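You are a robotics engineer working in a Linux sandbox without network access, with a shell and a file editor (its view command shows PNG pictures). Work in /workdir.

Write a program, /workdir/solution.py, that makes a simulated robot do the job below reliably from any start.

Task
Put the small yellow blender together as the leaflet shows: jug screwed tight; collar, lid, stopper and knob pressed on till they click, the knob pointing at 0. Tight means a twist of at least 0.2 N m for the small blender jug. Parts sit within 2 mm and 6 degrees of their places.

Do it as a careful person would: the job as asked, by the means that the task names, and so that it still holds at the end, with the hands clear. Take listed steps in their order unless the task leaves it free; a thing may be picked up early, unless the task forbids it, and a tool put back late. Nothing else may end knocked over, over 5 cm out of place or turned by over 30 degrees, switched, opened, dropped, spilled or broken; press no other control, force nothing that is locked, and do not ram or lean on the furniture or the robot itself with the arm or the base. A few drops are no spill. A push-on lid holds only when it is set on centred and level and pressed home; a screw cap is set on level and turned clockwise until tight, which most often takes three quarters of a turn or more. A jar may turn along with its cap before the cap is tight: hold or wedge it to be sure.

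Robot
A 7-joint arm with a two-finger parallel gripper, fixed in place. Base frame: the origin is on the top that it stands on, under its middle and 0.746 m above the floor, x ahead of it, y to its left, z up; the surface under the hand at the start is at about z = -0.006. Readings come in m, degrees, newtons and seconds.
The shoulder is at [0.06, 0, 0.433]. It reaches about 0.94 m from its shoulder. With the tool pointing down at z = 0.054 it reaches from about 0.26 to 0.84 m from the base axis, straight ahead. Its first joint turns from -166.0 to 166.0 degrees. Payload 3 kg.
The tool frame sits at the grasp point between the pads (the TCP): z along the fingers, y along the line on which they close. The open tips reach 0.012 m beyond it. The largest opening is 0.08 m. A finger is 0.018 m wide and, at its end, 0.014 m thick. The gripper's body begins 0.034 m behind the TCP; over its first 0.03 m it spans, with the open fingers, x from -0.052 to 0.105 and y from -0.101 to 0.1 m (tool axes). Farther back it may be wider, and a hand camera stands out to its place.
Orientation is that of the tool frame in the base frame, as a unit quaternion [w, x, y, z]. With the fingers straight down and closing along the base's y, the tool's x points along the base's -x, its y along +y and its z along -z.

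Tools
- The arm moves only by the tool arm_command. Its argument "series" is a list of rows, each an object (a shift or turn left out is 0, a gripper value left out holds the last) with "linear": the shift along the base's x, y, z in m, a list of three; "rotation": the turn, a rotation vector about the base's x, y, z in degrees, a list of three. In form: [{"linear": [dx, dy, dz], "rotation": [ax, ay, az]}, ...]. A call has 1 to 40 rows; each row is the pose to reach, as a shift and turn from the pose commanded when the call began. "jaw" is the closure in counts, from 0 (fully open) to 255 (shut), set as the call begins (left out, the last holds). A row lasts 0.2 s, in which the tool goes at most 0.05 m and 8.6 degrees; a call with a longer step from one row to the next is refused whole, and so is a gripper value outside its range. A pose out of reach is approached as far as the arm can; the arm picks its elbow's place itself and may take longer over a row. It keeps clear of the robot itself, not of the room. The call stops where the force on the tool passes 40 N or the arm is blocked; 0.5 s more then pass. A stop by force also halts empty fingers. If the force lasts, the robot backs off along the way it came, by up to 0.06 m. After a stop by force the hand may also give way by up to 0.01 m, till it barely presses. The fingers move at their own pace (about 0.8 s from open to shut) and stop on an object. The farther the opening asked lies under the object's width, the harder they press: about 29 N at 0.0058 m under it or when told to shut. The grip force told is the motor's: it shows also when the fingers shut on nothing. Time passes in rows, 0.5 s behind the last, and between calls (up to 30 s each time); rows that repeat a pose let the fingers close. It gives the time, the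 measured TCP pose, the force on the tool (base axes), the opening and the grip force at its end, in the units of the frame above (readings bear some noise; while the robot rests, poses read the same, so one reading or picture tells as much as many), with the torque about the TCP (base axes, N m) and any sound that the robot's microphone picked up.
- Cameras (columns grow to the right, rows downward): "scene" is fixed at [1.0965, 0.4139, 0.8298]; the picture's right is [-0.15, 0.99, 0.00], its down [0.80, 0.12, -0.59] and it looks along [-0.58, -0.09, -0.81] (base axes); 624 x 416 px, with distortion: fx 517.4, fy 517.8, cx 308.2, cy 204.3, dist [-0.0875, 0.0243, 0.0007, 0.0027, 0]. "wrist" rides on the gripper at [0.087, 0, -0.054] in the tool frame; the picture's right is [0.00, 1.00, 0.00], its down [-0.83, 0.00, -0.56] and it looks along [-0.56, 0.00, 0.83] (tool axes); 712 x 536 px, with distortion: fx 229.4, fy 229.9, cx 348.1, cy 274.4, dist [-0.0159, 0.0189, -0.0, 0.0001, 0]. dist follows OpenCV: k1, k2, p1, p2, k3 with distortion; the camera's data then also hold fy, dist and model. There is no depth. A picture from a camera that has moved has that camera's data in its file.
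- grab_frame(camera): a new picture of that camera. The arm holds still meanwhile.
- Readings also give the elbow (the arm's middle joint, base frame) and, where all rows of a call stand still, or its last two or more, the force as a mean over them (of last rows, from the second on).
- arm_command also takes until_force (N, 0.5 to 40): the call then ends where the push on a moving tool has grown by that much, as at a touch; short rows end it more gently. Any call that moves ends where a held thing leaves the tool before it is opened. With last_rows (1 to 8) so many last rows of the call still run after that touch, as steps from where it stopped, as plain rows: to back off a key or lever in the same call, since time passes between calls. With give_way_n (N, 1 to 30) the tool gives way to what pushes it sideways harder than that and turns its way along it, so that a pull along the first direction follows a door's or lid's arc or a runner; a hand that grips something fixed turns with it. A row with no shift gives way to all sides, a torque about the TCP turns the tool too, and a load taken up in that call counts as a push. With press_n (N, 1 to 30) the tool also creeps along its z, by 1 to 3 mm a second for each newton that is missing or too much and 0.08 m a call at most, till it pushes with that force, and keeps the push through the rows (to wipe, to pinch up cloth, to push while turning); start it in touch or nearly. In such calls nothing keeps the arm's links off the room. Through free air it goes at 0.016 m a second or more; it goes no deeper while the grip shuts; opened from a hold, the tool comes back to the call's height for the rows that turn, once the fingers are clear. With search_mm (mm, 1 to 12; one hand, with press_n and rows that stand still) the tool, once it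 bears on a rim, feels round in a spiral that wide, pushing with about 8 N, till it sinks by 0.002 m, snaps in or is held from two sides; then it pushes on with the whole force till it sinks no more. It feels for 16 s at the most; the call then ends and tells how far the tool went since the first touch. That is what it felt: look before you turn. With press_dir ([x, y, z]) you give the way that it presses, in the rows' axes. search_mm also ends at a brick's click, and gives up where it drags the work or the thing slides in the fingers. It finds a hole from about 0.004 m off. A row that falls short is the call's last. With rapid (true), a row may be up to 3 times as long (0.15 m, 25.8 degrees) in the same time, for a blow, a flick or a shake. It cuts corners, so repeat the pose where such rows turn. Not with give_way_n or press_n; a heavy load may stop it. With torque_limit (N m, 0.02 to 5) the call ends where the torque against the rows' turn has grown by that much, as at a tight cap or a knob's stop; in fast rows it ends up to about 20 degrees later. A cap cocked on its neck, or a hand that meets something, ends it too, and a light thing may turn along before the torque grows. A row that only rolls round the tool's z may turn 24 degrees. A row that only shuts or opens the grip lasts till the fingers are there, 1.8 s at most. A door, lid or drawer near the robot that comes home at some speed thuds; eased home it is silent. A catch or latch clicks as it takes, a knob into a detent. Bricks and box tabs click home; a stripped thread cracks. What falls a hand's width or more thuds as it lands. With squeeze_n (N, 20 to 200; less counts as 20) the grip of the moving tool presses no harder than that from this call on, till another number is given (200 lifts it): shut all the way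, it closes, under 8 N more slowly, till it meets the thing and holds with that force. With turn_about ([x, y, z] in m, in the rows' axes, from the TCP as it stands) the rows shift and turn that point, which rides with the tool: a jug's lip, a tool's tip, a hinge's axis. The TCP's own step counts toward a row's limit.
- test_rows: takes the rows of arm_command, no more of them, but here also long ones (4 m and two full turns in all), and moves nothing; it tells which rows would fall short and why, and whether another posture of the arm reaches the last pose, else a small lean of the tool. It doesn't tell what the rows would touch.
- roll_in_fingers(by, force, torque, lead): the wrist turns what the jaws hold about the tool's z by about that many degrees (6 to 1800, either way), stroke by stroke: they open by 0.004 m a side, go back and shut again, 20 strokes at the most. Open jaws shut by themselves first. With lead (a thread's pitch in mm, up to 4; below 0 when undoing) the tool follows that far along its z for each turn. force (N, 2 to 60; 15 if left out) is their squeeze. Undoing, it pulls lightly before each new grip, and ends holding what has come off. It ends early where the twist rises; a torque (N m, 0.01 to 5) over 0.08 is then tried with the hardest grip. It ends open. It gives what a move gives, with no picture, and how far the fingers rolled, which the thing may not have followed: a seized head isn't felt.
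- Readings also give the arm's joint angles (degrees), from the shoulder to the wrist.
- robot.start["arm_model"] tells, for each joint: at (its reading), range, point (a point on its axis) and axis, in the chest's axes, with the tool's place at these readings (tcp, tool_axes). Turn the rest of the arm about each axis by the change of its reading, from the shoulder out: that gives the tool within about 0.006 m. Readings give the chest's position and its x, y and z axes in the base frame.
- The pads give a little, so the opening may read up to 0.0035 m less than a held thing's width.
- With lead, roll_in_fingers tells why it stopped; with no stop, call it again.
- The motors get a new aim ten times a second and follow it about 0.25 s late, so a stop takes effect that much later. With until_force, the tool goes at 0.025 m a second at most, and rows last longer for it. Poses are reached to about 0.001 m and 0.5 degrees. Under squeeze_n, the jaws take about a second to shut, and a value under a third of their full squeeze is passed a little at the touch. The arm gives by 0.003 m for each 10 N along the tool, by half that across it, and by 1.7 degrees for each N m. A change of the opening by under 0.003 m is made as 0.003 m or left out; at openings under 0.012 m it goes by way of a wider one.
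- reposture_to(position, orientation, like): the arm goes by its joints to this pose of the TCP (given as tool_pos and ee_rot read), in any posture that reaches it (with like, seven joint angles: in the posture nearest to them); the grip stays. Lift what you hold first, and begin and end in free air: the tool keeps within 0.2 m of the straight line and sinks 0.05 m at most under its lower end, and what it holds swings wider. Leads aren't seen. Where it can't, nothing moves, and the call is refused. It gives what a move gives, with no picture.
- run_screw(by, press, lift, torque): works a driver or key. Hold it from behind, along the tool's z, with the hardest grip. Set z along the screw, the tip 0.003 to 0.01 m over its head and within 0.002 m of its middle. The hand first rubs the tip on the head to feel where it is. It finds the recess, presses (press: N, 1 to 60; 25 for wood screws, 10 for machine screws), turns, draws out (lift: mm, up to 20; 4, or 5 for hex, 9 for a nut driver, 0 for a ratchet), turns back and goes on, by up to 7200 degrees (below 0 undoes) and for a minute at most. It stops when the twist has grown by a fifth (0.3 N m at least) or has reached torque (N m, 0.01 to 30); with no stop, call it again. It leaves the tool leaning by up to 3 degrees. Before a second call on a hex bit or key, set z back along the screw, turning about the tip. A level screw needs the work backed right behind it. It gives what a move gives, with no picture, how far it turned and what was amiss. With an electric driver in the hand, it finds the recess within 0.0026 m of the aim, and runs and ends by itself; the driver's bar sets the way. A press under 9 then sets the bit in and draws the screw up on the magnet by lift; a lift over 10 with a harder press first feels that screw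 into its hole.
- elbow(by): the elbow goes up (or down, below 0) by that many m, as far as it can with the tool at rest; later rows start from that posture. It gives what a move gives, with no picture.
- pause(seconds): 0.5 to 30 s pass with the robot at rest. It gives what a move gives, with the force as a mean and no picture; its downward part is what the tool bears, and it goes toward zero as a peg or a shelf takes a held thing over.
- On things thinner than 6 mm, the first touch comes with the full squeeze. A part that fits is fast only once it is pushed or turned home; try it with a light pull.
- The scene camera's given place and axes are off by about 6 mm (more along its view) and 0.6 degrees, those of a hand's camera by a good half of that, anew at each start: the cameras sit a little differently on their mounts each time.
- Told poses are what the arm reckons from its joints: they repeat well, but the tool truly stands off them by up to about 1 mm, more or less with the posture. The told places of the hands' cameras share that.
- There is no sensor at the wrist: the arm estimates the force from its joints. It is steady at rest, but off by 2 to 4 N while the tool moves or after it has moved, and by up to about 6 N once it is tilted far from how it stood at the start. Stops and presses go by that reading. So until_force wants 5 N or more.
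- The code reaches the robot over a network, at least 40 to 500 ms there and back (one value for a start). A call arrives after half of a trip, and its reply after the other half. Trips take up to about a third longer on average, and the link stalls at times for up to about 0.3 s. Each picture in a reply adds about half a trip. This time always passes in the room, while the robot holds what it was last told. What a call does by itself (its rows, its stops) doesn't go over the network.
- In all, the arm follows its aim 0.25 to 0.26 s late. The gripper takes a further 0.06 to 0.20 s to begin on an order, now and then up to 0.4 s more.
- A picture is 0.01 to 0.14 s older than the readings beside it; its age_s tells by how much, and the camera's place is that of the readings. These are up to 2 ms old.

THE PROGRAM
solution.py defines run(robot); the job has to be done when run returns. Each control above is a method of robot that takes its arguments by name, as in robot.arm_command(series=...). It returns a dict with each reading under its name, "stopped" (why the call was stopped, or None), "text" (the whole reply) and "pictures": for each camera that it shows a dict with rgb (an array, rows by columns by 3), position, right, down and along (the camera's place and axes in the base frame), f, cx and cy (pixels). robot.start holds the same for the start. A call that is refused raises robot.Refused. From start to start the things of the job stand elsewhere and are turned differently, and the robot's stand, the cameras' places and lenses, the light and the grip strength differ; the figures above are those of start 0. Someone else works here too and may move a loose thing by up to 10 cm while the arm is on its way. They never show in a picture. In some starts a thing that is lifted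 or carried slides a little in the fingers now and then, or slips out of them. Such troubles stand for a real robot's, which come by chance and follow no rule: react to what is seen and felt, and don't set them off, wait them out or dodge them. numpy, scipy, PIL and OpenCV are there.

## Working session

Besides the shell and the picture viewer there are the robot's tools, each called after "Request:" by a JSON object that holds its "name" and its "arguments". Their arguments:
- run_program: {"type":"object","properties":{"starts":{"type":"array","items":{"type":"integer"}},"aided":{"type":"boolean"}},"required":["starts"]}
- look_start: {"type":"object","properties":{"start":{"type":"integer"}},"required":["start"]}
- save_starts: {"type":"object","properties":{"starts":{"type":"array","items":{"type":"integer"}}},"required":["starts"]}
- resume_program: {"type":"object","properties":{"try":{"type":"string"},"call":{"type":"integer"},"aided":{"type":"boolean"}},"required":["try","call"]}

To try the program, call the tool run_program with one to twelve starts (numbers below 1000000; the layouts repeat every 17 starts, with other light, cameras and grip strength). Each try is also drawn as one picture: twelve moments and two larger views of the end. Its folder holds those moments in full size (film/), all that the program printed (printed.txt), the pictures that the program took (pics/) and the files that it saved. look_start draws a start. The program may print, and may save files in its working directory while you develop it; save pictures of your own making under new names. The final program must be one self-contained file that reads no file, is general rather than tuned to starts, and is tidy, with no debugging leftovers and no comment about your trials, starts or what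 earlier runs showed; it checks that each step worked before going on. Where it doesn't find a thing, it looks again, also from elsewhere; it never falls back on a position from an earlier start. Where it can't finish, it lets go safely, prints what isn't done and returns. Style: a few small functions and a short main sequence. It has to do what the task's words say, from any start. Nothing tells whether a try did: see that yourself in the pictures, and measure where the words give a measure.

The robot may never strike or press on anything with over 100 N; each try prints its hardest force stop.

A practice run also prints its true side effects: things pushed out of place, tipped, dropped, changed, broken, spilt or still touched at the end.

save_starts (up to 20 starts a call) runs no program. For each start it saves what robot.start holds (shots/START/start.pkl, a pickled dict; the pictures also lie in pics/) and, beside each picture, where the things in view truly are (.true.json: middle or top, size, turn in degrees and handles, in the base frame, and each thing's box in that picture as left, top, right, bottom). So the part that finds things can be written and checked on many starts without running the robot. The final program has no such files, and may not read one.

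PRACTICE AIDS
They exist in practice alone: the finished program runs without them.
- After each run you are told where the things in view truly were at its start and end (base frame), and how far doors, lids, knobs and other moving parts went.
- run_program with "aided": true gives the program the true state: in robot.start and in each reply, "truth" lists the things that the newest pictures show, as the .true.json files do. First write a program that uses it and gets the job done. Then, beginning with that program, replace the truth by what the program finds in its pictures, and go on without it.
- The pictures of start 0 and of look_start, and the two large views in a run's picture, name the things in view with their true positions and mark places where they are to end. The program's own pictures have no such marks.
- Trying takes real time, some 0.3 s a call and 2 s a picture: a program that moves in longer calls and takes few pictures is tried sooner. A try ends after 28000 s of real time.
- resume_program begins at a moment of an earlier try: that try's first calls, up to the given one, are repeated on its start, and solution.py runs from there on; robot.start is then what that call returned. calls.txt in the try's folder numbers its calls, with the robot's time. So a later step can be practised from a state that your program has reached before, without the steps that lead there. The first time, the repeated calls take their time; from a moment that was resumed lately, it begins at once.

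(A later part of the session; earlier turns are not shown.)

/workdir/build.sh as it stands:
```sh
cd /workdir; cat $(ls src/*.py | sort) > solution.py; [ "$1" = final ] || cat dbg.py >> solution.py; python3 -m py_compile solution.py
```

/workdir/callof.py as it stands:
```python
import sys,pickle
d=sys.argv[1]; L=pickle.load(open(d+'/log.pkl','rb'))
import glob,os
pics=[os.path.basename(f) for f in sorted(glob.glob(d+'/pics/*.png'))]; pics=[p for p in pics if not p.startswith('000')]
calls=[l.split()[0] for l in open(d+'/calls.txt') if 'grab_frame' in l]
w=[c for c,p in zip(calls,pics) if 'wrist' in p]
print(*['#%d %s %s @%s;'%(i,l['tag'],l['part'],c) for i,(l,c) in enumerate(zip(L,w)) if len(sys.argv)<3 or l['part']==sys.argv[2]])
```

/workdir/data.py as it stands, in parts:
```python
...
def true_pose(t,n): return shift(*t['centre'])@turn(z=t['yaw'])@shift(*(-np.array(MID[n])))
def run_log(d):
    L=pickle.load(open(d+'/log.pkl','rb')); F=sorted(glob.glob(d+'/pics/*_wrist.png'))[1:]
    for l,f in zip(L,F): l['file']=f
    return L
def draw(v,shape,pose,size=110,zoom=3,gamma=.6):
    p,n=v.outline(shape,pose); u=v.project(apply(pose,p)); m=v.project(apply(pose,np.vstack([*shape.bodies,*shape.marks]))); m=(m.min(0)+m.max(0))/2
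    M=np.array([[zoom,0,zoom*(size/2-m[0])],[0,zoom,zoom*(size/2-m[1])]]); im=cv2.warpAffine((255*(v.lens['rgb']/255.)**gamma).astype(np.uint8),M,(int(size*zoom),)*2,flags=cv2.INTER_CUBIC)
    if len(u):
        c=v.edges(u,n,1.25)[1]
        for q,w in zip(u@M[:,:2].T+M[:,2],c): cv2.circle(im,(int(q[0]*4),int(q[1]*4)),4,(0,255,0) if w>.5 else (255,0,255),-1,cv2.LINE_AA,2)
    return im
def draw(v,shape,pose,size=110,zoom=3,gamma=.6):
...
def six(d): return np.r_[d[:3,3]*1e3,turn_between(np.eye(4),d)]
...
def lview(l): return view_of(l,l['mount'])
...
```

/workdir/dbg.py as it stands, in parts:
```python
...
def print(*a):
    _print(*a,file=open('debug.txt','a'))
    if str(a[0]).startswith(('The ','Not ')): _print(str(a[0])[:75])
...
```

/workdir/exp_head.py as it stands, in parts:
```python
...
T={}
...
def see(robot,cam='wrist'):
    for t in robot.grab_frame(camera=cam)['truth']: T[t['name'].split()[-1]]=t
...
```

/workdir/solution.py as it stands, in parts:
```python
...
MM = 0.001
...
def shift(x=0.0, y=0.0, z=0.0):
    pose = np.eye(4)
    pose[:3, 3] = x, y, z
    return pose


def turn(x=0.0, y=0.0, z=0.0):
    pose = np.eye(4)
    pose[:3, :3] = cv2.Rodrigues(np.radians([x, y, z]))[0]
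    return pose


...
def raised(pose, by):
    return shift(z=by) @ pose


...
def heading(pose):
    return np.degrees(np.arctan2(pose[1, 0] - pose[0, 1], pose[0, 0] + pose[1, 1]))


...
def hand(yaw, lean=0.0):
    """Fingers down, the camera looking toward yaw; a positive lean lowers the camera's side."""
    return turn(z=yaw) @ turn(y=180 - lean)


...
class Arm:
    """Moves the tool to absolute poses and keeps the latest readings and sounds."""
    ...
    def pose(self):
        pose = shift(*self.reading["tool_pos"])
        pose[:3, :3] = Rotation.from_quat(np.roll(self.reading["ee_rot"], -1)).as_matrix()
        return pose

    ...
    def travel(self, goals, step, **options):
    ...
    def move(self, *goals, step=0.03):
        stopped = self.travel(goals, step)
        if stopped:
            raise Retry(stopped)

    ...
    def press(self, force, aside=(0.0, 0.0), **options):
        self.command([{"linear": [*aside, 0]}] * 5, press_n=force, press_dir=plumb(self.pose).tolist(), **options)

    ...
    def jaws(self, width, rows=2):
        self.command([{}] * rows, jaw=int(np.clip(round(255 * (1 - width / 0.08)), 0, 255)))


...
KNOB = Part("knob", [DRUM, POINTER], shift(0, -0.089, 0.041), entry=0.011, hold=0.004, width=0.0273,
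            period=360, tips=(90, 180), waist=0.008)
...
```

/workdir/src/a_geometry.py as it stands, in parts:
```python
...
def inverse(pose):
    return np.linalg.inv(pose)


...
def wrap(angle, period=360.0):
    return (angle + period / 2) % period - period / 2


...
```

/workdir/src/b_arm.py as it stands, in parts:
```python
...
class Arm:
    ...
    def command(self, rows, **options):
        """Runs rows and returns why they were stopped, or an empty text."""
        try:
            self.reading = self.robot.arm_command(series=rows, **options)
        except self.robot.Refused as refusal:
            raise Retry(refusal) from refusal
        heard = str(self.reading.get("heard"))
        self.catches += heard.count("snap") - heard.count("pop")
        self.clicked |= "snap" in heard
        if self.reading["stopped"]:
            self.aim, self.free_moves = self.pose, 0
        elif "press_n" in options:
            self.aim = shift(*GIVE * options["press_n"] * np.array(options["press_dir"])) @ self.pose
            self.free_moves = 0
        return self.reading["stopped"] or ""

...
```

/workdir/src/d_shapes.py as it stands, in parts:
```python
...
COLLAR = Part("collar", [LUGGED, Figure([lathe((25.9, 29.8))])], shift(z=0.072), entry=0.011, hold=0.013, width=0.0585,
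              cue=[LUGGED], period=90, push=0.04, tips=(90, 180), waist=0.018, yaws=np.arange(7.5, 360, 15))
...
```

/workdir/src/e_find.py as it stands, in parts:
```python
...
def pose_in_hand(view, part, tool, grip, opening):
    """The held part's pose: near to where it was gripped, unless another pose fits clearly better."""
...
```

```bash
cd /workdir && for s in 100 101 102 103 104 105 106 107 108 109 110 111; do echo "== $s"; sed -n '/KNOB/,$p' runs/058_start$s/debug.txt | cut -c1-90 | sed 's/  */ /g; s/heard snap.*/SNAP/; s/base.*//; s/open.*//' | tr '\n' ';' | cut -c1-620; echo; done; grep -h -E "far touch|40|force" runs/058_start105/debug.txt | grep -v -E "spot|inspect|in hand"| cut -c1-200
```

```text
== 100
[576 #49] KNOB yaw 140 lean 22 ; in hand [-0.05 0.36 -0.47] [ 0. -0. 0.19] 0.0272 0.94 0.80; touch h 60.2 short 4.3 [ 0.38 -0.41]; press 7 h 60.1 [ 0.7 -1. 5.9] ; press 11 h 60.0 [-1.4 -0.6 11.4] ; press 15 h 60.0 [-1.1 -0.6 15.4] ; SNAP; press 20 h 58.9 [ 0.8 1.6 19.8] ; inspect 0.79 [-0.17 -0.32 0.4 ] ;

== 101
[534 #47] KNOB yaw 138 lean 22 ; in hand [-0.07 -0.01 -0.6 ] [ 0. 0. -0.14] 0.027 0.95 0.98; touch h 68.2 short 3.8 [0.43 0.06]; press 8 {'search_mm': 3} h 60.6 [-1.2 -1.5 3.6] it sank and bears again, or is held fro; press 7 h 60.6 [-0.3 -0.6 5.8] ; press 11 h 60.3 [-3.4 -0.7 13.3] ; press 15 h 60.3 [-4.2 1.3 16.3] ; SNAP; press 20 h 59.4 [-4.8 2.1 22.4] ; inspect 0.85 [-0.04 -0.39 9.31] ; inspect 0.92 [ 0.49 -0.6 10.46] ; inspect 0.84 [-0.06 -0.26 9.6 ] ;Not done: knob (the knob is not seen to point at 0);

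== 102
[480 #39] KNOB yaw 139 lean 21 ; in hand [-0.07 0.2 -0.58] [-0. -0. -0.13] 0.0272 0.90 0.70; touch h 60.6 short 4.0 [ 0.37 -0.05]; press 7 h 60.4 [1.3 1.3 8.1] ; press 11 h 60.4 [ 1.2 2.7 10.5] ; press 15 h 60.3 [ 1.2 2.2 15. ] ; SNAP; press 20 h 59.4 [-0.1 2.2 21.2] ; inspect 0.57 [ 0.05 -0.64 0.82] ;

== 103
[561 #52] KNOB yaw 138 lean 21 ; in hand [-0.05 -0.35 -0.44] [-0. -0. -0.32] 0.0271 0.94 0.77; touch h 60.6 short 4.2 [-0.02 0.15]; press 7 h 60.4 [ 0.3 -1. 6. ] ; press 11 h 60.3 [-1.2 -0.7 11.1] ; press 15 h 60.4 [ 1.1 0.1 14.9] ; SNAP; press 20 h 59.3 [-0.8 0.2 21.7] ; inspect 0.85 [-0.2 -0.54 1.64] ;

== 104
[527 #51] KNOB yaw 139 lean 21 ; in hand [-0.03 -0.01 -0.31] [-0. 0. -0.14] 0.0269 0.92 0.97; touch h 67.6 short 3.2 [-0.04 0.34]; press 8 {'search_mm': 3} h 60.0 [-1.7 0.3 1.3] it sank and bears again, or is held fro; press 7 h 59.9 [-2. 1.3 9.9] ; press 11 h 59.8 [-2.8 1.4 12.3] ; press 15 h 59.8 [-1.4 -0.1 16.2] ; SNAP; press 20 h 58.9 [-3.9 -0.3 21.4] ; inspect 0.80 [-0.14 -0.47 0.15] ;

== 105
[556 #48] KNOB yaw 139 lean 22 ; in hand [-0.06 0.71 -0.44] [-0. -0. 0.18] 0.0271 0.99 0.83; touch h 60.6 short 4.3 [ 0. -0.17]; press 7 h 60.4 [-0. -0.2 7.4] ; press 11 h 60.4 [-0.5 0.1 10. ] ; SNAP; press 15 h 59.4 [-2. 0.6 15.8] ; inspect 0.98 [ 0.02 -0.56 0.61] ;

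== 106
[588 #49] KNOB yaw 143 lean 21 ; in hand [-0.02 -0. -0.16] [-0. -0. 0.19] 0.0272 0.94 0.97; touch h 60.4 short 3.9 [ 0.34 -0.2 ]; press 7 h 60.3 [-0.9 -0.5 5.9] ; press 11 h 60.2 [-1.4 -0.9 12.7] ; SNAP; press 15 h 59.0 [ 0.6 0.1 12.3] ; inspect 0.63 [-0.07 -0.48 1.44] ;

== 107
[481 #40] KNOB yaw 138 lean 21 ; in hand [-0.01 0.28 -0.08] [-0. -0. -0.29] 0.027 0.95 0.95; touch h 60.4 short 3.9 [0.02 0.16]; press 7 h 60.2 [0.4 1.6 7.2] ; press 11 h 60.1 [-1.9 2. 12.7] ; press 15 h 60.0 [-0.1 2.3 16.4] ; SNAP; press 20 h 59.1 [-2.3 3.4 22.4] ; inspect 0.79 [-0.1 -0.41 9.69] ; inspect 0.87 [ 0.18 -0.56 11.36] ; inspect 0.85 [-0.17 -0.37 10.68] ;Not done: knob (the knob is not seen to point at 0);

== 108
[467 #39] KNOB yaw 137 lean 22 ; in hand [-0.08 0.21 -0.73] [ 0. 0. -0.27] 0.027 0.92 0.76; touch h 68.3 short 4.1 [ 0.03 -0.05]; press 8 {'search_mm': 3} h 60.5 [0.2 1.2 1.2] it sank and bears again, or is held from t; press 7 h 60.2 [0.4 1.2 6. ] ; press 11 h 60.1 [-1.4 3.6 13.7] ; press 15 h 60.1 [-0.8 1.9 15.6] ; SNAP; press 20 h 59.3 [ 0.1 3.8 20.5] ; inspect 0.75 [-0.14 -0.26 2.5 ] ;

== 109
[537 #45] KNOB yaw 137 lean 22 ; in hand [-0.04 0.17 -0.42] [ 0. 0. -0.41] 0.027 0.95 0.76; touch h 67.8 short 3.6 [-0.18 -0.01]; press 8 {'search_mm': 3} h 60.1 [-3.8 0.5 0.7] it sank and bears again, or is held fro; press 7 h 59.9 [-2.8 1.2 6.3] ; press 11 h 59.8 [-3.5 0.7 13.1] ; SNAP; press 15 h 58.8 [-2.9 2.4 17.5] ; inspect 0.72 [ 0.07 -0.54 2.66] ;

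== 110
[493 #42] KNOB yaw 139 lean 21 ; in hand [-0.05 0.23 -0.41] [-0. -0. 0.23] 0.0269 0.68 0.71; touch h 60.7 short 4.2 [0.51 0.23]; press 7 h 60.6 [-0.4 0.3 7.4] ; press 11 h 60.5 [-1.7 0.6 12.5] ; press 15 h 60.5 [-0.7 0.8 16.5] ; press 20 h 60.4 [-0.7 0.4 20.8] ; SNAP; press 25 h 59.5 [-1.3 2.9 25.8] ; inspect 0.46 [-0.14 -0.55 16.16] ; inspect 0.72 [ 0.14 -0.77 15.59] ; inspect 0.56 [-0.05 -0.58 15.78] ;Not done: knob (the knob is not seen to point at 0);

== 111
[534 #45] KNOB yaw 139 lean 22 ; in hand [-0.01 -0.13 -0.11] [ 0. -0. -0.02] 0.0272 0.95 0.78; touch h 61.0 short 3.9 [0.3 0.07]; press 7 h 60.9 [1.3 0.3 6. ] ; press 11 h 60.8 [ 1.2 0.3 10.6] ; press 15 h 60.7 [-0.5 0.6 15.7] ; SNAP; press 20 h 59.6 [ 0.4 0.7 17.4] ; inspect 0.69 [ 0.02 -0.53 0.65] ;

    heard pop t 300.8 rows 15 ['until_force']
```

```bash
cd /workdir && grep "snap" runs/058_start110/debug.txt | tail -1; tail -24 runs/058_start110/calls.txt | tr '\n' ';' | sed 's/arm_command//g'; cat exp_head.py; sed -n '/JUG/,/LID/p' runs/058_start105/debug.txt | cut -c1-150
```

```text
    heard snap t 516.8 rows 5 ['press_n']
220 495.2 s ;221 500.3 s ;222 500.6 s grab_frame;223 502.8 s ;224 505.5 s ;225 508.0 s ;226 509.8 s ;227 511.5 s ;228 513.3 s ;229 515.0 s ;230 516.8 s ;231 518.5 s ;232 520.2 s ;233 522.2 s ;234 524.7 s ;235 524.9 s grab_frame;236 527.1 s ;237 527.3 s grab_frame;238 529.7 s ;239 529.9 s grab_frame;240 532.9 s ;241 534.4 s ;242 534.6 s grab_frame;243 535.0 s grab_frame;
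np.set_printoptions(precision=1,suppress=True,linewidth=200)
MID=dict(base=(0,-.029,.0415),collar=(0,0,.015),rotor=(0,0,.018),gasket=(0,0,.0018),jug=(-.0195,0,.0575),lid=(0,0,.013),stopper=(0,0,.0115),knob=(0,0,.0085))
T={}
def tr(n): t=T[n]; return shift(*t['centre'])@turn(z=t['yaw'])@shift(*(-np.array(MID[n])))
def see(robot,cam='wrist'):
    for t in robot.grab_frame(camera=cam)['truth']: T[t['name'].split()[-1]]=t
def say(A,tag,*names):
    r=A.reading; b=tr('base'); print(tag,(inverse(b)@A.pose)[:3,3]*1e3,r['ft_force'],r.get('heard') or '',(r['stopped'] or '')[17:50],*[(n,T[n]['foot_top_z'],T[n]['yaw'],T[n]['tilt']) for n in names])
[281 #29] JUG yaw 5 lean 2 open 0.0036 F 34 dz -0.1
  in hand [-0.04  0.64  0.27] [-0.38 -0.1  -0.06] 0.0036 0.75 0.76
    heard pop t 300.8 rows 15 ['until_force']
  touch h 196.8 short 5.1 [ 0.54 -0.68]
    heard snap t 302.1 rows 2 ['jaw']
  jug on base [  -0.     -0.      5.91 -178.98] base [-1.85 -0.15  0.68]
  rim 0.0511 [-0.9, 0.3, 4.1] 199
   stroke 306 [0.05] [-0.9  1.7  2.6]
  jug on base [  -0.     -0.      2.15 -121.26] base [-1.6  -0.21  0.51]
  rim 0.0514 [-2.4, -1.9, 5.5] 199
   stroke 543 [0.   0.15 0.17 0.27 0.28 0.16 0.3  0.22 0.47 0.32 0.4  0.61] [ 0.  -1.3  3.5]
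  jug on base [ 0.    0.   -0.21  1.77] base [-2.03 -0.06 -0.41]
  inspect 0.88 [-0.66  3.67 -1.24] base [-1.46 -3.15 -0.64]
  spot [401 #35] lid 0.88 [320.06 -21.61   0.  ] 0
  spot [422 #37] lid 0.97 [251.07 -19.5    0.  ] 0
[434 #38] LID yaw 6 lean 0 open 0.0329 F 14 dz 0.3
```

```bash
cd /workdir && sed -i 's/^    if a.reading.get(.heard.): print/    if "40 N" in (r or "") or "blocked" in (r or ""): print("    HARD",r[:120],a.reading["time_s"])\n&/' dbg.py; cat > exp.py <<'E'
def run(robot):
    A=Arm(robot)
    def s(tag): see(robot); print(tag,T['knob']['yaw'],A.reading['ft_force'],A.reading['torque'],A.opening,A.reading.get('heard'),round(heading(A.pose@hand(0)),1))
    s('touch'); free=np.zeros(3)
    for f in (7,11,15,20,25):
        side=(A.force-free)[:2]; A.press(f,0.25*MM*side*(np.linalg.norm(side)>1.5)); s(f)
    A.travel([A.pose],.002); s('relax')
    A.jaws(.0413); s('open'); A.move(raised(A.aim,KNOB.approach),step=.01); s('up')
E
bash build.sh final; cat exp_head.py exp.py >> solution.py
```

```text
(no output)
```

Request:
{"name": "resume_program", "arguments": {"try": "058_start110", "call": 225, "aided": true}}

```text
start 110: the program ran to its end; ended at 526 s after 17 calls; force stops 0; side effects: none; picture: runs/059_start110/film.png
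truly, at the start (base frame, m): yellow motor base middle [0.433, 0.366, 0.048], turned 49.0 degrees; steel rotor middle [0.329, 0.125, 0.025], turned 49.0 degrees; rubber gasket middle [0.272, 0.242, 0.015], turned 49.0 degrees; screw collar middle [0.395, 0.2, 0.021], turned 61.0 degrees; small blender jug middle [0.525, 0.512, 0.064], turned 69.0 degrees; small jug lid middle [0.637, 0.612, 0.019], turned 49.0 degrees; white stopper middle [0.67, 0.491, 0.018], turned 49.0 degrees; speed knob middle [0.604, 0.415, 0.015], turned 99.0 degrees; small blender leaflet middle [0.199, 0.585, 0.129], turned 58.0 degrees; blue drying board middle [0.449, 0.352, 0.006], turned 49.0 degrees
truly, at the end (base frame, m): yellow motor base middle [0.433, 0.366, 0.048], turned 48.0 degrees; steel rotor middle [0.41, 0.385, 0.098], turned 51.0 degrees; screw collar middle [0.411, 0.384, 0.093], turned 47.0 degrees; small blender jug middle [0.398, 0.369, 0.151], turned 49.0 degrees; small jug lid middle [0.411, 0.384, 0.214], turned 50.0 degrees; white stopper middle [0.411, 0.384, 0.23], turned 34.0 degrees; speed knob middle [0.478, 0.326, 0.055], turned 65.0 degrees; blue drying board middle [0.449, 0.352, 0.006], turned 49.0 degrees; small blender leaflet middle [0.199, 0.585, 0.129], turned 58.0 degrees
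touch 65.0 [-0.5, 0.0, 3.7] [-0.16, -0.16, 0.09] 0.0269 None 138.6
7 65.0 [-0.4, 0.0, 7.5] [-0.15, -0.18, 0.08] 0.0269 None 138.6
11 65.0 [-1.1, -0.6, 10.2] [-0.12, -0.17, 0.08] 0.0269 None 138.6
15 65.0 [-0.8, 0.8, 14.3] [-0.12, -0.15, 0.08] 0.0269 None 138.5
20 65.0 [-3.1, -0.1, 22.0] [-0.11, -0.1, 0.09] 0.0269 None 138.6
25 65.0 [-0.6, 0.0, 25.0] [-0.01, -0.28, 0.12] 0.0269 snap 138.6
relax 65.0 [0.9, -0.3, 9.0] [0.0, -0.39, 0.16] 0.0269 None 138.7
open 65.0 [-1.4, -0.7, 2.7] [-0.04, -0.29, 0.03] 0.0418 None 138.7
up 65.0 [-0.2, -0.1, 0.5] [-0.02, -0.23, 0.01] 0.0418 None 138.7
```

```bash
cd /workdir && cat > t24.py <<'E'
from data import *
rows=[]
for s in (101,107,110,108):
    L=[l for l in run_log('runs/058_start%d'%s) if l['part']=='knob']
    g=[l for l in L if l['tag']=='grip_as_seen'][-1]; p=[l for l in L if l['tag']=='pick_up'][-1]
    print(s,wrap(heading(g['loose']['knob'])-heading(g['board'])), wrap(heading(g['base'])-heading(g['board'])))
    rows.append(np.vstack([draw(lview(p),KNOB.shape,g['loose']['knob'],None,200),draw(lview(g),KNOB.shape,g['tool']@inverse(g['grip']),None,200)]))
cv2.imwrite('o.png',np.hstack(rows)[...,::-1])
E
python3 t24.py
```

```text
101 48.96376579970112 -0.150173534030273
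107 48.94297367030822 0.012796859213835887
110 49.66664373914978 -0.3359521326063941
108 47.24460179968017 -1.827214160599425
```

View /workdir/o.png

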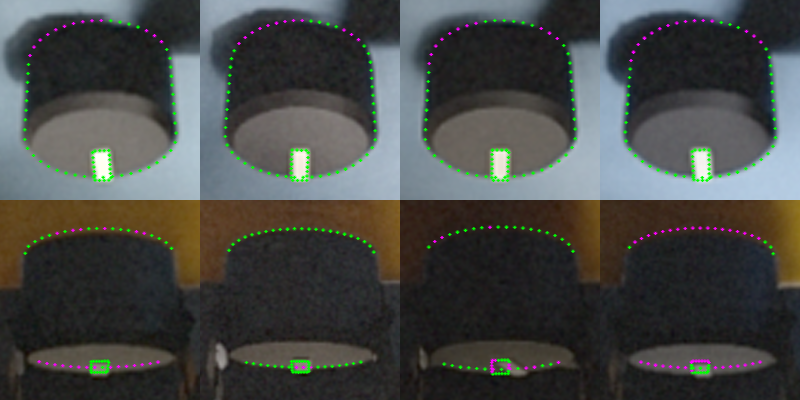

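```bash
cd /workdir && cat > exp.py <<'E'
def run(robot):
    A=Arm(robot)
    def s(tag): see(robot); print(tag,T['knob']['yaw'],T['knob']['centre'],T['base']['yaw'],A.reading['ft_force'],A.reading['torque'],A.opening,A.reading.get('heard'),round(heading(A.pose@hand(0)),1))
    s('start'); c=shift(*T['knob']['centre'])
    for k in range(6):
        A.travel([c@turn(z=-4)@inverse(c)@A.aim],.002); s(k)
    for k in range(5):
        A.travel([raised(A.aim,.003)],.001); s('up')
E
bash build.sh final; cat exp_head.py exp.py >> solution.py
```

```text
(no output)
```

Request:
{"name": "resume_program", "arguments": {"try": "058_start110", "call": 231, "aided": true}}

```text
start 110: the program ran to its end; ended at 538 s after 23 calls; force stops 0; side effects: mini knob is still touched; picture: runs/060_start110/film.png
truly, at the start (base frame, m): yellow motor base middle [0.433, 0.366, 0.048], turned 49.0 degrees; steel rotor middle [0.329, 0.125, 0.025], turned 49.0 degrees; rubber gasket middle [0.272, 0.242, 0.015], turned 49.0 degrees; screw collar middle [0.395, 0.2, 0.021], turned 61.0 degrees; small blender jug middle [0.525, 0.512, 0.064], turned 69.0 degrees; small jug lid middle [0.637, 0.612, 0.019], turned 49.0 degrees; white stopper middle [0.67, 0.491, 0.018], turned 49.0 degrees; speed knob middle [0.604, 0.415, 0.015], turned 99.0 degrees; small blender leaflet middle [0.199, 0.585, 0.129], turned 58.0 degrees; blue drying board middle [0.449, 0.352, 0.006], turned 49.0 degrees
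truly, at the end (base frame, m): yellow motor base middle [0.431, 0.367, 0.052], turned 48.0 degrees; steel rotor middle [0.406, 0.388, 0.101], turned 51.0 degrees; screw collar middle [0.407, 0.387, 0.096], turned 46.0 degrees; small blender jug middle [0.391, 0.374, 0.154], turned 48.0 degrees; small jug lid middle [0.401, 0.392, 0.217], turned 50.0 degrees; white stopper middle [0.401, 0.393, 0.232], turned 34.0 degrees; speed knob middle [0.475, 0.327, 0.064], turned 65.0 degrees; blue drying board middle [0.449, 0.352, 0.006], turned 49.0 degrees; small blender leaflet middle [0.199, 0.585, 0.129], turned 58.0 degrees
start 65.0 [0.478, 0.326, 0.055] 48.0 [1.8, 2.1, 8.1] [-0.05, -0.29, 0.25] 0.0269 None 138.7
0 65.0 [0.478, 0.326, 0.055] 48.0 [0.3, 1.1, 7.9] [0.02, -0.23, 0.34] 0.0269 None 135.1
1 65.0 [0.478, 0.326, 0.055] 48.0 [2.2, 3.3, 7.0] [-0.16, -0.17, 0.38] 0.0269 None 130.9
2 65.0 [0.478, 0.326, 0.055] 48.0 [0.3, 2.8, 5.8] [-0.2, -0.34, 0.39] 0.0269 None 127.1
3 65.0 [0.478, 0.326, 0.055] 48.0 [2.0, 2.1, 6.8] [-0.11, -0.21, 0.4] 0.0269 None 122.9
4 65.0 [0.478, 0.326, 0.055] 48.0 [0.8, 2.7, 5.7] [-0.14, -0.35, 0.26] 0.0269 None 119.3
5 65.0 [0.478, 0.326, 0.055] 48.0 [3.7, 0.3, 6.5] [-0.2, -0.22, 0.23] 0.0269 None 115.1
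up 65.0 [0.477, 0.325, 0.055] 48.0 [3.6, 0.2, -0.7] [-0.32, -0.24, 0.16] 0.0269 None 114.8
up 64.0 [0.476, 0.324, 0.056] 48.0 [2.6, -0.5, -6.5] [-0.3, -0.32, -0.15] 0.0269 None 114.4
up 65.0 [0.476, 0.326, 0.059] 48.0 [-1.0, -1.5, -8.4] [-0.31, -0.29, -0.07] 0.0269 None 114.7
up 65.0 [0.475, 0.326, 0.062] 48.0 [-3.0, 2.1, -9.3] [-0.23, -0.44, -0.03] 0.0269 None 114.8
up 65.0 [0.475, 0.327, 0.064] 48.0 [-2.4, 3.5, -9.0] [-0.26, -0.39, -0.07] 0.0269 None 115.0
```

```bash
cd /workdir && python3 callof.py runs/058_start107 knob; cat > exp.py <<'E'
def run(robot):
    A=Arm(robot)
    def s(tag): see(robot); print(tag,T['knob']['yaw'],T['knob']['tilt'],T['knob']['centre'],A.reading['ft_force'],A.reading['torque'],A.opening,A.reading.get('heard'))
    s('touch'); free=np.zeros(3)
    for f in (7,11,15,20):
        side=(A.force-free)[:2]; A.press(f,0.25*MM*side*(np.linalg.norm(side)>1.5)); s(f)
E
bash build.sh final; cat exp_head.py exp.py >> solution.py; tail -25 runs/058_start107/calls.txt | tr '\n' ';' | sed 's/arm_command//g'
```

```text
#6 survey knob @18; #7 survey knob @20; #38 look_at_seat knob @214; #39 locate knob @216; #40 pick_up knob @219; #41 grip_as_seen knob @225; #42 look_at_seat knob @237; #43 look_at_seat knob @239; #44 look_at_seat knob @241; #45 _end knob @244;
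221 480.4 s ;222 481.9 s ;223 483.4 s ;224 488.6 s ;225 488.8 s grab_frame;226 491.0 s ;227 493.8 s ;228 496.3 s ;229 498.0 s ;230 499.7 s ;231 501.4 s ;232 503.1 s ;233 504.7 s ;234 506.4 s ;235 508.3 s ;236 510.9 s ;237 511.1 s grab_frame;238 513.2 s ;239 513.4 s grab_frame;240 515.7 s ;241 515.9 s grab_frame;242 518.8 s ;243 520.4 s ;244 520.6 s grab_frame;245 520.9 s grab_frame;
```

Request:
{"name": "resume_program", "arguments": {"try": "058_start107", "call": 228, "aided": true}}

```text
start 107: the program ran to its end; ended at 505 s after 9 calls; force stops 0; side effects: mini knob is still touched; picture: runs/061_start107/film.png
truly, at the start (base frame, m): yellow motor base middle [0.436, 0.35, 0.048], turned 46.0 degrees; steel rotor middle [0.32, 0.114, 0.026], turned 46.0 degrees; rubber gasket middle [0.269, 0.234, 0.016], turned 46.0 degrees; screw collar middle [0.39, 0.186, 0.022], turned 58.0 degrees; small blender jug middle [0.535, 0.492, 0.064], turned 66.0 degrees; small jug lid middle [0.651, 0.587, 0.02], turned 46.0 degrees; white stopper middle [0.678, 0.464, 0.018], turned 46.0 degrees; speed knob middle [0.609, 0.392, 0.015], turned 96.0 degrees; small blender leaflet middle [0.207, 0.547, 0.13], turned 59.0 degrees
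truly, at the end (base frame, m): yellow motor base middle [0.435, 0.35, 0.048], turned 46.0 degrees; steel rotor middle [0.414, 0.371, 0.099], turned 41.0 degrees; screw collar middle [0.414, 0.37, 0.094], turned 46.0 degrees; small blender jug middle [0.401, 0.355, 0.152], turned 48.0 degrees; small jug lid middle [0.414, 0.37, 0.215], turned 46.0 degrees; white stopper middle [0.414, 0.37, 0.231], turned 52.0 degrees; speed knob middle [0.478, 0.308, 0.056], turned 57.0 degrees; blue drying board middle [0.451, 0.336, 0.006], turned 46.0 degrees; small blender leaflet middle [0.207, 0.547, 0.13], turned 59.0 degrees
touch 57.0 0 [0.479, 0.308, 0.057] [1.3, 0.5, 0.3] [-0.17, -0.01, 0.08] 0.0267 None
7 57.0 0 [0.479, 0.308, 0.057] [0.3, 1.0, 6.9] [-0.13, -0.04, 0.07] 0.0267 None
11 57.0 0 [0.479, 0.308, 0.057] [-1.2, 0.4, 11.9] [-0.12, -0.01, 0.08] 0.0267 None
15 57.0 0 [0.479, 0.308, 0.057] [-2.3, 1.6, 16.7] [-0.09, 0.02, 0.07] 0.0267 None
20 57.0 0 [0.478, 0.308, 0.056] [-2.5, 0.2, 21.9] [-0.05, -0.02, 0.04] 0.0267 snap
```

```bash
cd /workdir && cat > exp.py <<'E'
def run(robot):
    A=Arm(robot)
    def s(tag): see(robot); print(tag,T['knob']['yaw'],T['knob']['tilt'],T['knob']['centre'],A.reading['ft_force'],A.opening,A.reading.get('heard'))
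    s('start')
    for k in range(8):
        A.travel([raised(A.aim,-.0017)],.0012); s(k)
E
bash build.sh final; cat exp_head.py exp.py >> solution.py
```

```text
(no output)
```

Request:
{"name": "resume_program", "arguments": {"try": "058_start107", "call": 226, "aided": true}}

```text
start 107: the program ran to its end; ended at 505 s after 17 calls; force stops 0; side effects: mini knob is still touched; picture: runs/062_start107/film.png
truly, at the start (base frame, m): yellow motor base middle [0.436, 0.35, 0.048], turned 46.0 degrees; steel rotor middle [0.32, 0.114, 0.026], turned 46.0 degrees; rubber gasket middle [0.269, 0.234, 0.016], turned 46.0 degrees; screw collar middle [0.39, 0.186, 0.022], turned 58.0 degrees; small blender jug middle [0.535, 0.492, 0.064], turned 66.0 degrees; small jug lid middle [0.651, 0.587, 0.02], turned 46.0 degrees; white stopper middle [0.678, 0.464, 0.018], turned 46.0 degrees; speed knob middle [0.609, 0.392, 0.015], turned 96.0 degrees; small blender leaflet middle [0.207, 0.547, 0.13], turned 59.0 degrees
truly, at the end (base frame, m): yellow motor base middle [0.435, 0.35, 0.048], turned 46.0 degrees; steel rotor middle [0.414, 0.371, 0.099], turned 41.0 degrees; rubber gasket middle [0.415, 0.37, 0.093], turned 47.0 degrees; screw collar middle [0.414, 0.37, 0.094], turned 46.0 degrees; small blender jug middle [0.401, 0.355, 0.152], turned 48.0 degrees; small jug lid middle [0.414, 0.37, 0.215], turned 46.0 degrees; white stopper middle [0.414, 0.37, 0.231], turned 52.0 degrees; speed knob middle [0.479, 0.308, 0.058], turned 57.0 degrees; blue drying board middle [0.451, 0.336, 0.006], turned 46.0 degrees; small blender leaflet middle [0.207, 0.547, 0.13], turned 59.0 degrees
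start 57.0 0 [0.479, 0.308, 0.071] [-0.9, -1.4, -0.6] 0.0267 None
0 57.0 0 [0.479, 0.308, 0.07] [-0.5, -0.5, -1.0] 0.0267 None
1 57.0 0 [0.479, 0.308, 0.068] [-0.6, -0.3, -2.6] 0.0267 None
2 57.0 0 [0.479, 0.308, 0.066] [-0.5, 0.4, -1.0] 0.0267 None
3 57.0 0 [0.479, 0.308, 0.065] [-0.3, -0.5, -0.9] 0.0267 None
4 57.0 0 [0.479, 0.308, 0.065] [-2.2, -1.1, 4.7] 0.0267 None
5 57.0 0 [0.479, 0.308, 0.061] [-0.7, -1.2, -1.8] 0.0267 None
6 57.0 0 [0.479, 0.308, 0.06] [1.1, -1.2, -1.5] 0.0267 None
7 57.0 0 [0.479, 0.308, 0.058] [0.4, -0.2, -0.2] 0.0267 None
```

```bash
cd /workdir && for s in 100 101 102 103 104 105 106 107 108 109 110 111; do echo -n "$s "; sed -n '/JUG/,/LID/p' runs/058_start$s/debug.txt | grep -E "stroke|jug on|pop" | sed 's/  */ /g; s/heard pop.*/POP/; s/jug on base \[ *-*0\. *-*0\./J[/; s/\] \[.*/]/; s/base \[.* \([-0-9.]*\) *\]/b\1/; s/0\././g' | tr '\n' ';' | cut -c1-420; echo; done
```

```text
100  POP; J[ 6.35 -177.47] b-.15; POP; stroke 307 [-.04]; J[ 3.4 -122.66] b.89; POP; stroke 548 [-.14 .02 -.05 .08 .15 .15 .21 .19 .11 .24 .34 .17 .32 .53 .86]; J[ .51 -.26] b-1.91;

101  J[ 6.3 179.74] b.23; stroke 306 [-.07]; J[ 2.92 -125.06] b1.13; POP; stroke 543 [-.04 .12 .2 .11 .17 .26 .22 .34 .34 .35 .37 .75]; J[ .15 .81] b-.06;

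102  J[ 6.21 -176.81] b-.15; POP; stroke 306 [-.01]; J[ 2.65 -12.62] b-.14; POP; stroke 541 [.03 .13 .23 .21 .14 .34 .23 .12 .23 .26 .62]; J[ .08 2.12] b-.07;

103  POP; J[ 7.41 -179.92] b.14; stroke 306 [-.24]; J[ 4.01 -117.91] b; stroke 544 [.09 .07 .25 .18 .17 .29 .21 .34 .27 .22 .37 .43 .87]; J[ 1.65 -22.21] b;

104  J[ 6.36 -177.28] b.02; POP; stroke 306 [-.06]; J[ 2.75 -123.75] b-.23; stroke 542 [.05 .16 .2 .19 .28 .29 .33 .35 .27 .31 .31 .77]; J[ .19 .16] b;

105  POP; J[ 5.91 -178.98] b.68; stroke 306 [.05]; J[ 2.15 -121.26] b.51; stroke 543 [. .15 .17 .27 .28 .16 .3 .22 .47 .32 .4 .61]; J[ -.21 1.77] b-.41;

106  POP; J[ 6.14 -176.58] b-.14; stroke 306 [.05]; J[ 2.68 -126.72] b.74; stroke 544 [.04 .01 .11 .24 .24 .28 .32 .31 .27 .26 .29 .53 .97]; J[ -. .16] b;

107  POP; J[ 7.41 -176.99] b-.03; stroke 306 [.13]; J[ 3.92 -122.81] b-1.61; stroke 543 [.14 .24 .29 .37 .37 .38 .4 .46 .52 .49 .53 .72]; J[ 1.33 1.59] b-.23;

108  POP; J[ 6.44 -176.79] b-.12; POP; stroke 306 [-.06]; J[ 2.86 -126.32] b-.08; POP; stroke 542 [.17 .33 .47 .39 .39 .36 .18 .41 .34 .22 .6 .97]; J[ .27 -.51] b;

109  J[ 6.19 -176.74] b-.07; POP; stroke 306 [-.08]; J[ 2.98 -123.09] b-.21; POP; stroke 542 [-.06 -.01 .08 .14 .14 .22 .28 .35 .38 .33 .36 .79]; J[ .12 2.55] b-.44;

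110  J[ 6.29 -177.32] b-.33; POP; stroke 306 [-.04]; J[ 2.84 -12.8 ] b-.32; stroke 543 [.14 .23 .25 .3 .25 .21 .39 .4 .32 .4 .43 .85]; J[ .27 -.2 ] b-.23;

111  J[ 6.03 -176.87] b-.26; POP; stroke 306 [.12]; J[ 2.8 -119.73] b; stroke 538 [.21 .28 .38 .39 .34 .39 .48 .47 .62]; J[ .06 7.14] b-.19;
```

```bash
cd /workdir && grep -v -E "(arm_command|grab_frame)$" runs/058_start105/calls.txt | head; grep -v -E "spot|inspect|in hand" runs/058_start105/debug.txt | sed 's/  */ /g' | cut -c1-110 | sed -n '1,14p;26,50p'
```

```text
[127 #15] COLLAR yaw 4 lean 0 open 0.0578 F 34 dz 0.8
 touch h 106.3 short 4.1 [0.3 0.03]
 touch h 106.5 short 4.3 [ 0.35 -0.03]
 press 8 {'search_mm': 3} h 101.4 [ 6. -0.6 0.8] it sank and bears again, or is held from t
 touch h 107.7 short 5.5 [-0.8 -0.12]
 press 8 {'search_mm': 3} h 99.1 [-0.5 0.2 -0.5] it sank and bears again, or is held from t
 touch h 115.5 short 5.3 [0.67 0.99]
 press 7 h 115.4 [-1.9 1.7 7.8] 
 press 11 h 115.3 [-0.9 0.9 11.6] 
 heard snap t 179.9 rows 5 ['press_n']
 press 15 h 114.2 [-1. 1.2 15.6] 
[201 #21] ROTOR yaw 4 lean 0 open 0.0108 F 34 dz -0.2
 touch h 109.7 short 4.3 [ 0.4 -0.33]
 touch h 19.5 short 0.3 [ 0.19 -0.22]
 stroke 543 [0. 0.15 0.17 0.27 0.28 0.16 0.3 0.22 0.47 0.32 0.4 0.61] [ 0. -1.3 3.5]
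 jug on base [ 0. 0. -0.21 1.77] base [-2.03 -0.06 -0.41]
[434 #38] LID yaw 6 lean 0 open 0.0329 F 14 dz 0.3
 touch h 226.2 short 7.6 [0.15 0.05]
 touch h 223.3 short 4.6 [0.04 0.01]
 touch h 234.3 short 4.9 [1.2 0.95]
 press 7 h 234.2 [-0.6 -0.1 6.6] 
 press 11 h 234.0 [-0. 0.4 12.1] 
 heard snap t 474.8 rows 5 ['press_n']
 press 15 h 233.1 [-0.7 -1.1 16.6] 
[497 #43] STOPPER yaw 11 lean 7 open 0.0355 F 34 dz 0.1
 touch h 236.8 short 3.6 [0.58 0.08]
 touch h 248.5 short 4.0 [1.18 0.61]
 press 7 h 248.3 [0.8 1. 6.3] 
 press 11 h 248.5 [ 1.8 0.1 10.1] 
 heard snap t 530.7 rows 5 ['press_n']
 press 15 h 247.2 [-0.3 0.5 15.8] 
[556 #48] KNOB yaw 139 lean 22 open 0.0271 F 34 dz 0.0
 touch h 60.6 short 4.3 [ 0. -0.17]
 press 7 h 60.4 [-0. -0.2 7.4] 
 press 11 h 60.4 [-0.5 0.1 10. ] 
 heard snap t 576.4 rows 5 ['press_n']
 press 15 h 59.4 [-2. 0.6 15.8] 
```

```bash
cd /workdir && sed -n '1,/ROTOR/p' runs/058_start105/debug.txt | grep -E "spot|in hand|inspect"| cut -c1-100; cat > t24.py <<'E'
from data import *
L=[l for l in run_log('runs/058_start105') if l['part']=='collar']
G=[l for l in L if l['tag']=='grip_as_seen']; p=[l for l in L if l['tag'] in('locate','pick_up')][-2:]
ims=[draw(lview(q),COLLAR.shape,G[0]['loose']['collar'],None,240) for q in p]
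for g in G:
    v=lview(g); ims.append(draw(v,COLLAR.shape,pose_in_hand(v,COLLAR,g['tool'],g['grip'],.0585),None,240))
cv2.imwrite('o.png',np.hstack(ims)[...,::-1])
E
python3 t24.py; python3 callof.py runs/058_start105 collar
```

```text
  spot [113 #14] collar 0.94 [-150.92 -109.37    0.  ] 0
  in hand [ 0.02 -0.11  0.22] [-0.   -0.   -0.83] 0.0578 0.60 0.63
  in hand [0.05 0.31 0.26] [ 0.    0.   -0.76] 0.0578 0.61 0.65
  in hand [-3.53  0.88 -0.01] [-0.99 -8.96 -0.89] 0.0576 0.35 0.65
  inspect 0.63 [-0.4   0.33  0.07] base [-1.69  0.63  0.77]
  spot [190 #20] rotor 0.99 [-250.42 -109.05    0.  ] 0
#14 locate collar @36; #15 pick_up collar @39; #16 grip_as_seen collar @45; #17 grip_as_seen collar @49; #18 grip_as_seen collar @54; #19 look_at_seat collar @70;
```

View /workdir/o.png

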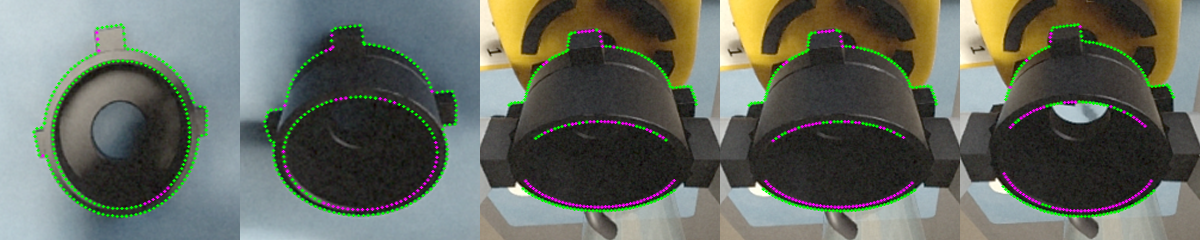

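```bash
cd /workdir && cat > t25.py <<'E'
from data import *
T={100:(.48,.294,.051,41),101:(.488,.317,.042,41),102:(.469,.314,.045,44),103:(.457,.33,.045,46),104:(.545,.206,.045,31),105:(.478,.31,.043,40),106:(.46,.324,.045,42),107:(.436,.35,.048,46),108:(.53,.189,.044,30),109:(.44,-.34,.048,-31),110:(.433,.366,.048,49),111:(.416,.386,.048,53)}
for s,t in T.items():
    L=run_log('runs/058_start%d'%s); b=L[8]['board']; tb=true_pose(dict(centre=t[:3],yaw=t[3]),'base')
    txt=open('runs/058_start%d/debug.txt'%s).read().split('ROTOR')[0].split('COLLAR')[-1]
    print(s,six(inverse(tb)@b)[[0,1,2,5]],six(L[8]['mount']),[l.split()[2] for l in txt.split('\n') if 'touch' in l])
E
python3 t25.py
```

```text
100 [1.2  0.46 1.16 0.17] [-2.77 -1.27  4.9   0.15  0.27 -0.07] ['107.1', '115.5']
101 [-0.26 -0.47  1.06  0.52] [-2.94 -2.65 -4.25  0.2   0.02  0.17] ['99.1', '114.7']
102 [-0.55 -0.9  -0.87  0.28] [-4.03  0.97 -3.25  0.06 -0.14 -0.03] ['99.4', '116.3']
103 [ 0.65  0.38  0.44 -0.17] [-0.71  0.68 -4.53 -0.26  0.28 -0.04] ['106.2', '99.2', '115.6']
104 [-0.26  0.11 -0.08  0.02] [-1.94  2.53 -4.72 -0.06  0.39  0.23] ['99.7', '115.5']
105 [-0.35  1.09  0.19  0.36] [-1.22 -3.74  0.43 -0.49  0.28  0.03] ['106.3', '106.5', '107.7', '115.5']
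106 [-0.5   0.09  0.06  0.61] [ 1.   -2.6   0.47 -0.02  0.11  0.16] ['99.6', '114.9']
107 [0.16 0.92 1.07 0.21] [ 0.09  1.2   4.91 -0.18 -0.08 -0.36] ['98.8', '114.9']
108 [-0.06  0.49  0.7   0.22] [-1.38  1.19  1.33  0.44  0.32 -0.19] ['99.0', '115.1']
109 [ 0.27 -0.2   0.12  0.45] [-1.92  5.52  0.71 -0.28  0.03  0.06] ['99.9', '115.3']
110 [-0.24  0.22 -0.8  -0.42] [-0.72  0.63 -7.4  -0.15  0.16  0.07] ['99.1', '116.1']
111 [ 0.63 -0.12 -0.17 -0.35] [-0.51 -2.58 -1.03  0.21  0.32 -0.12] ['99.6', '115.9']
```

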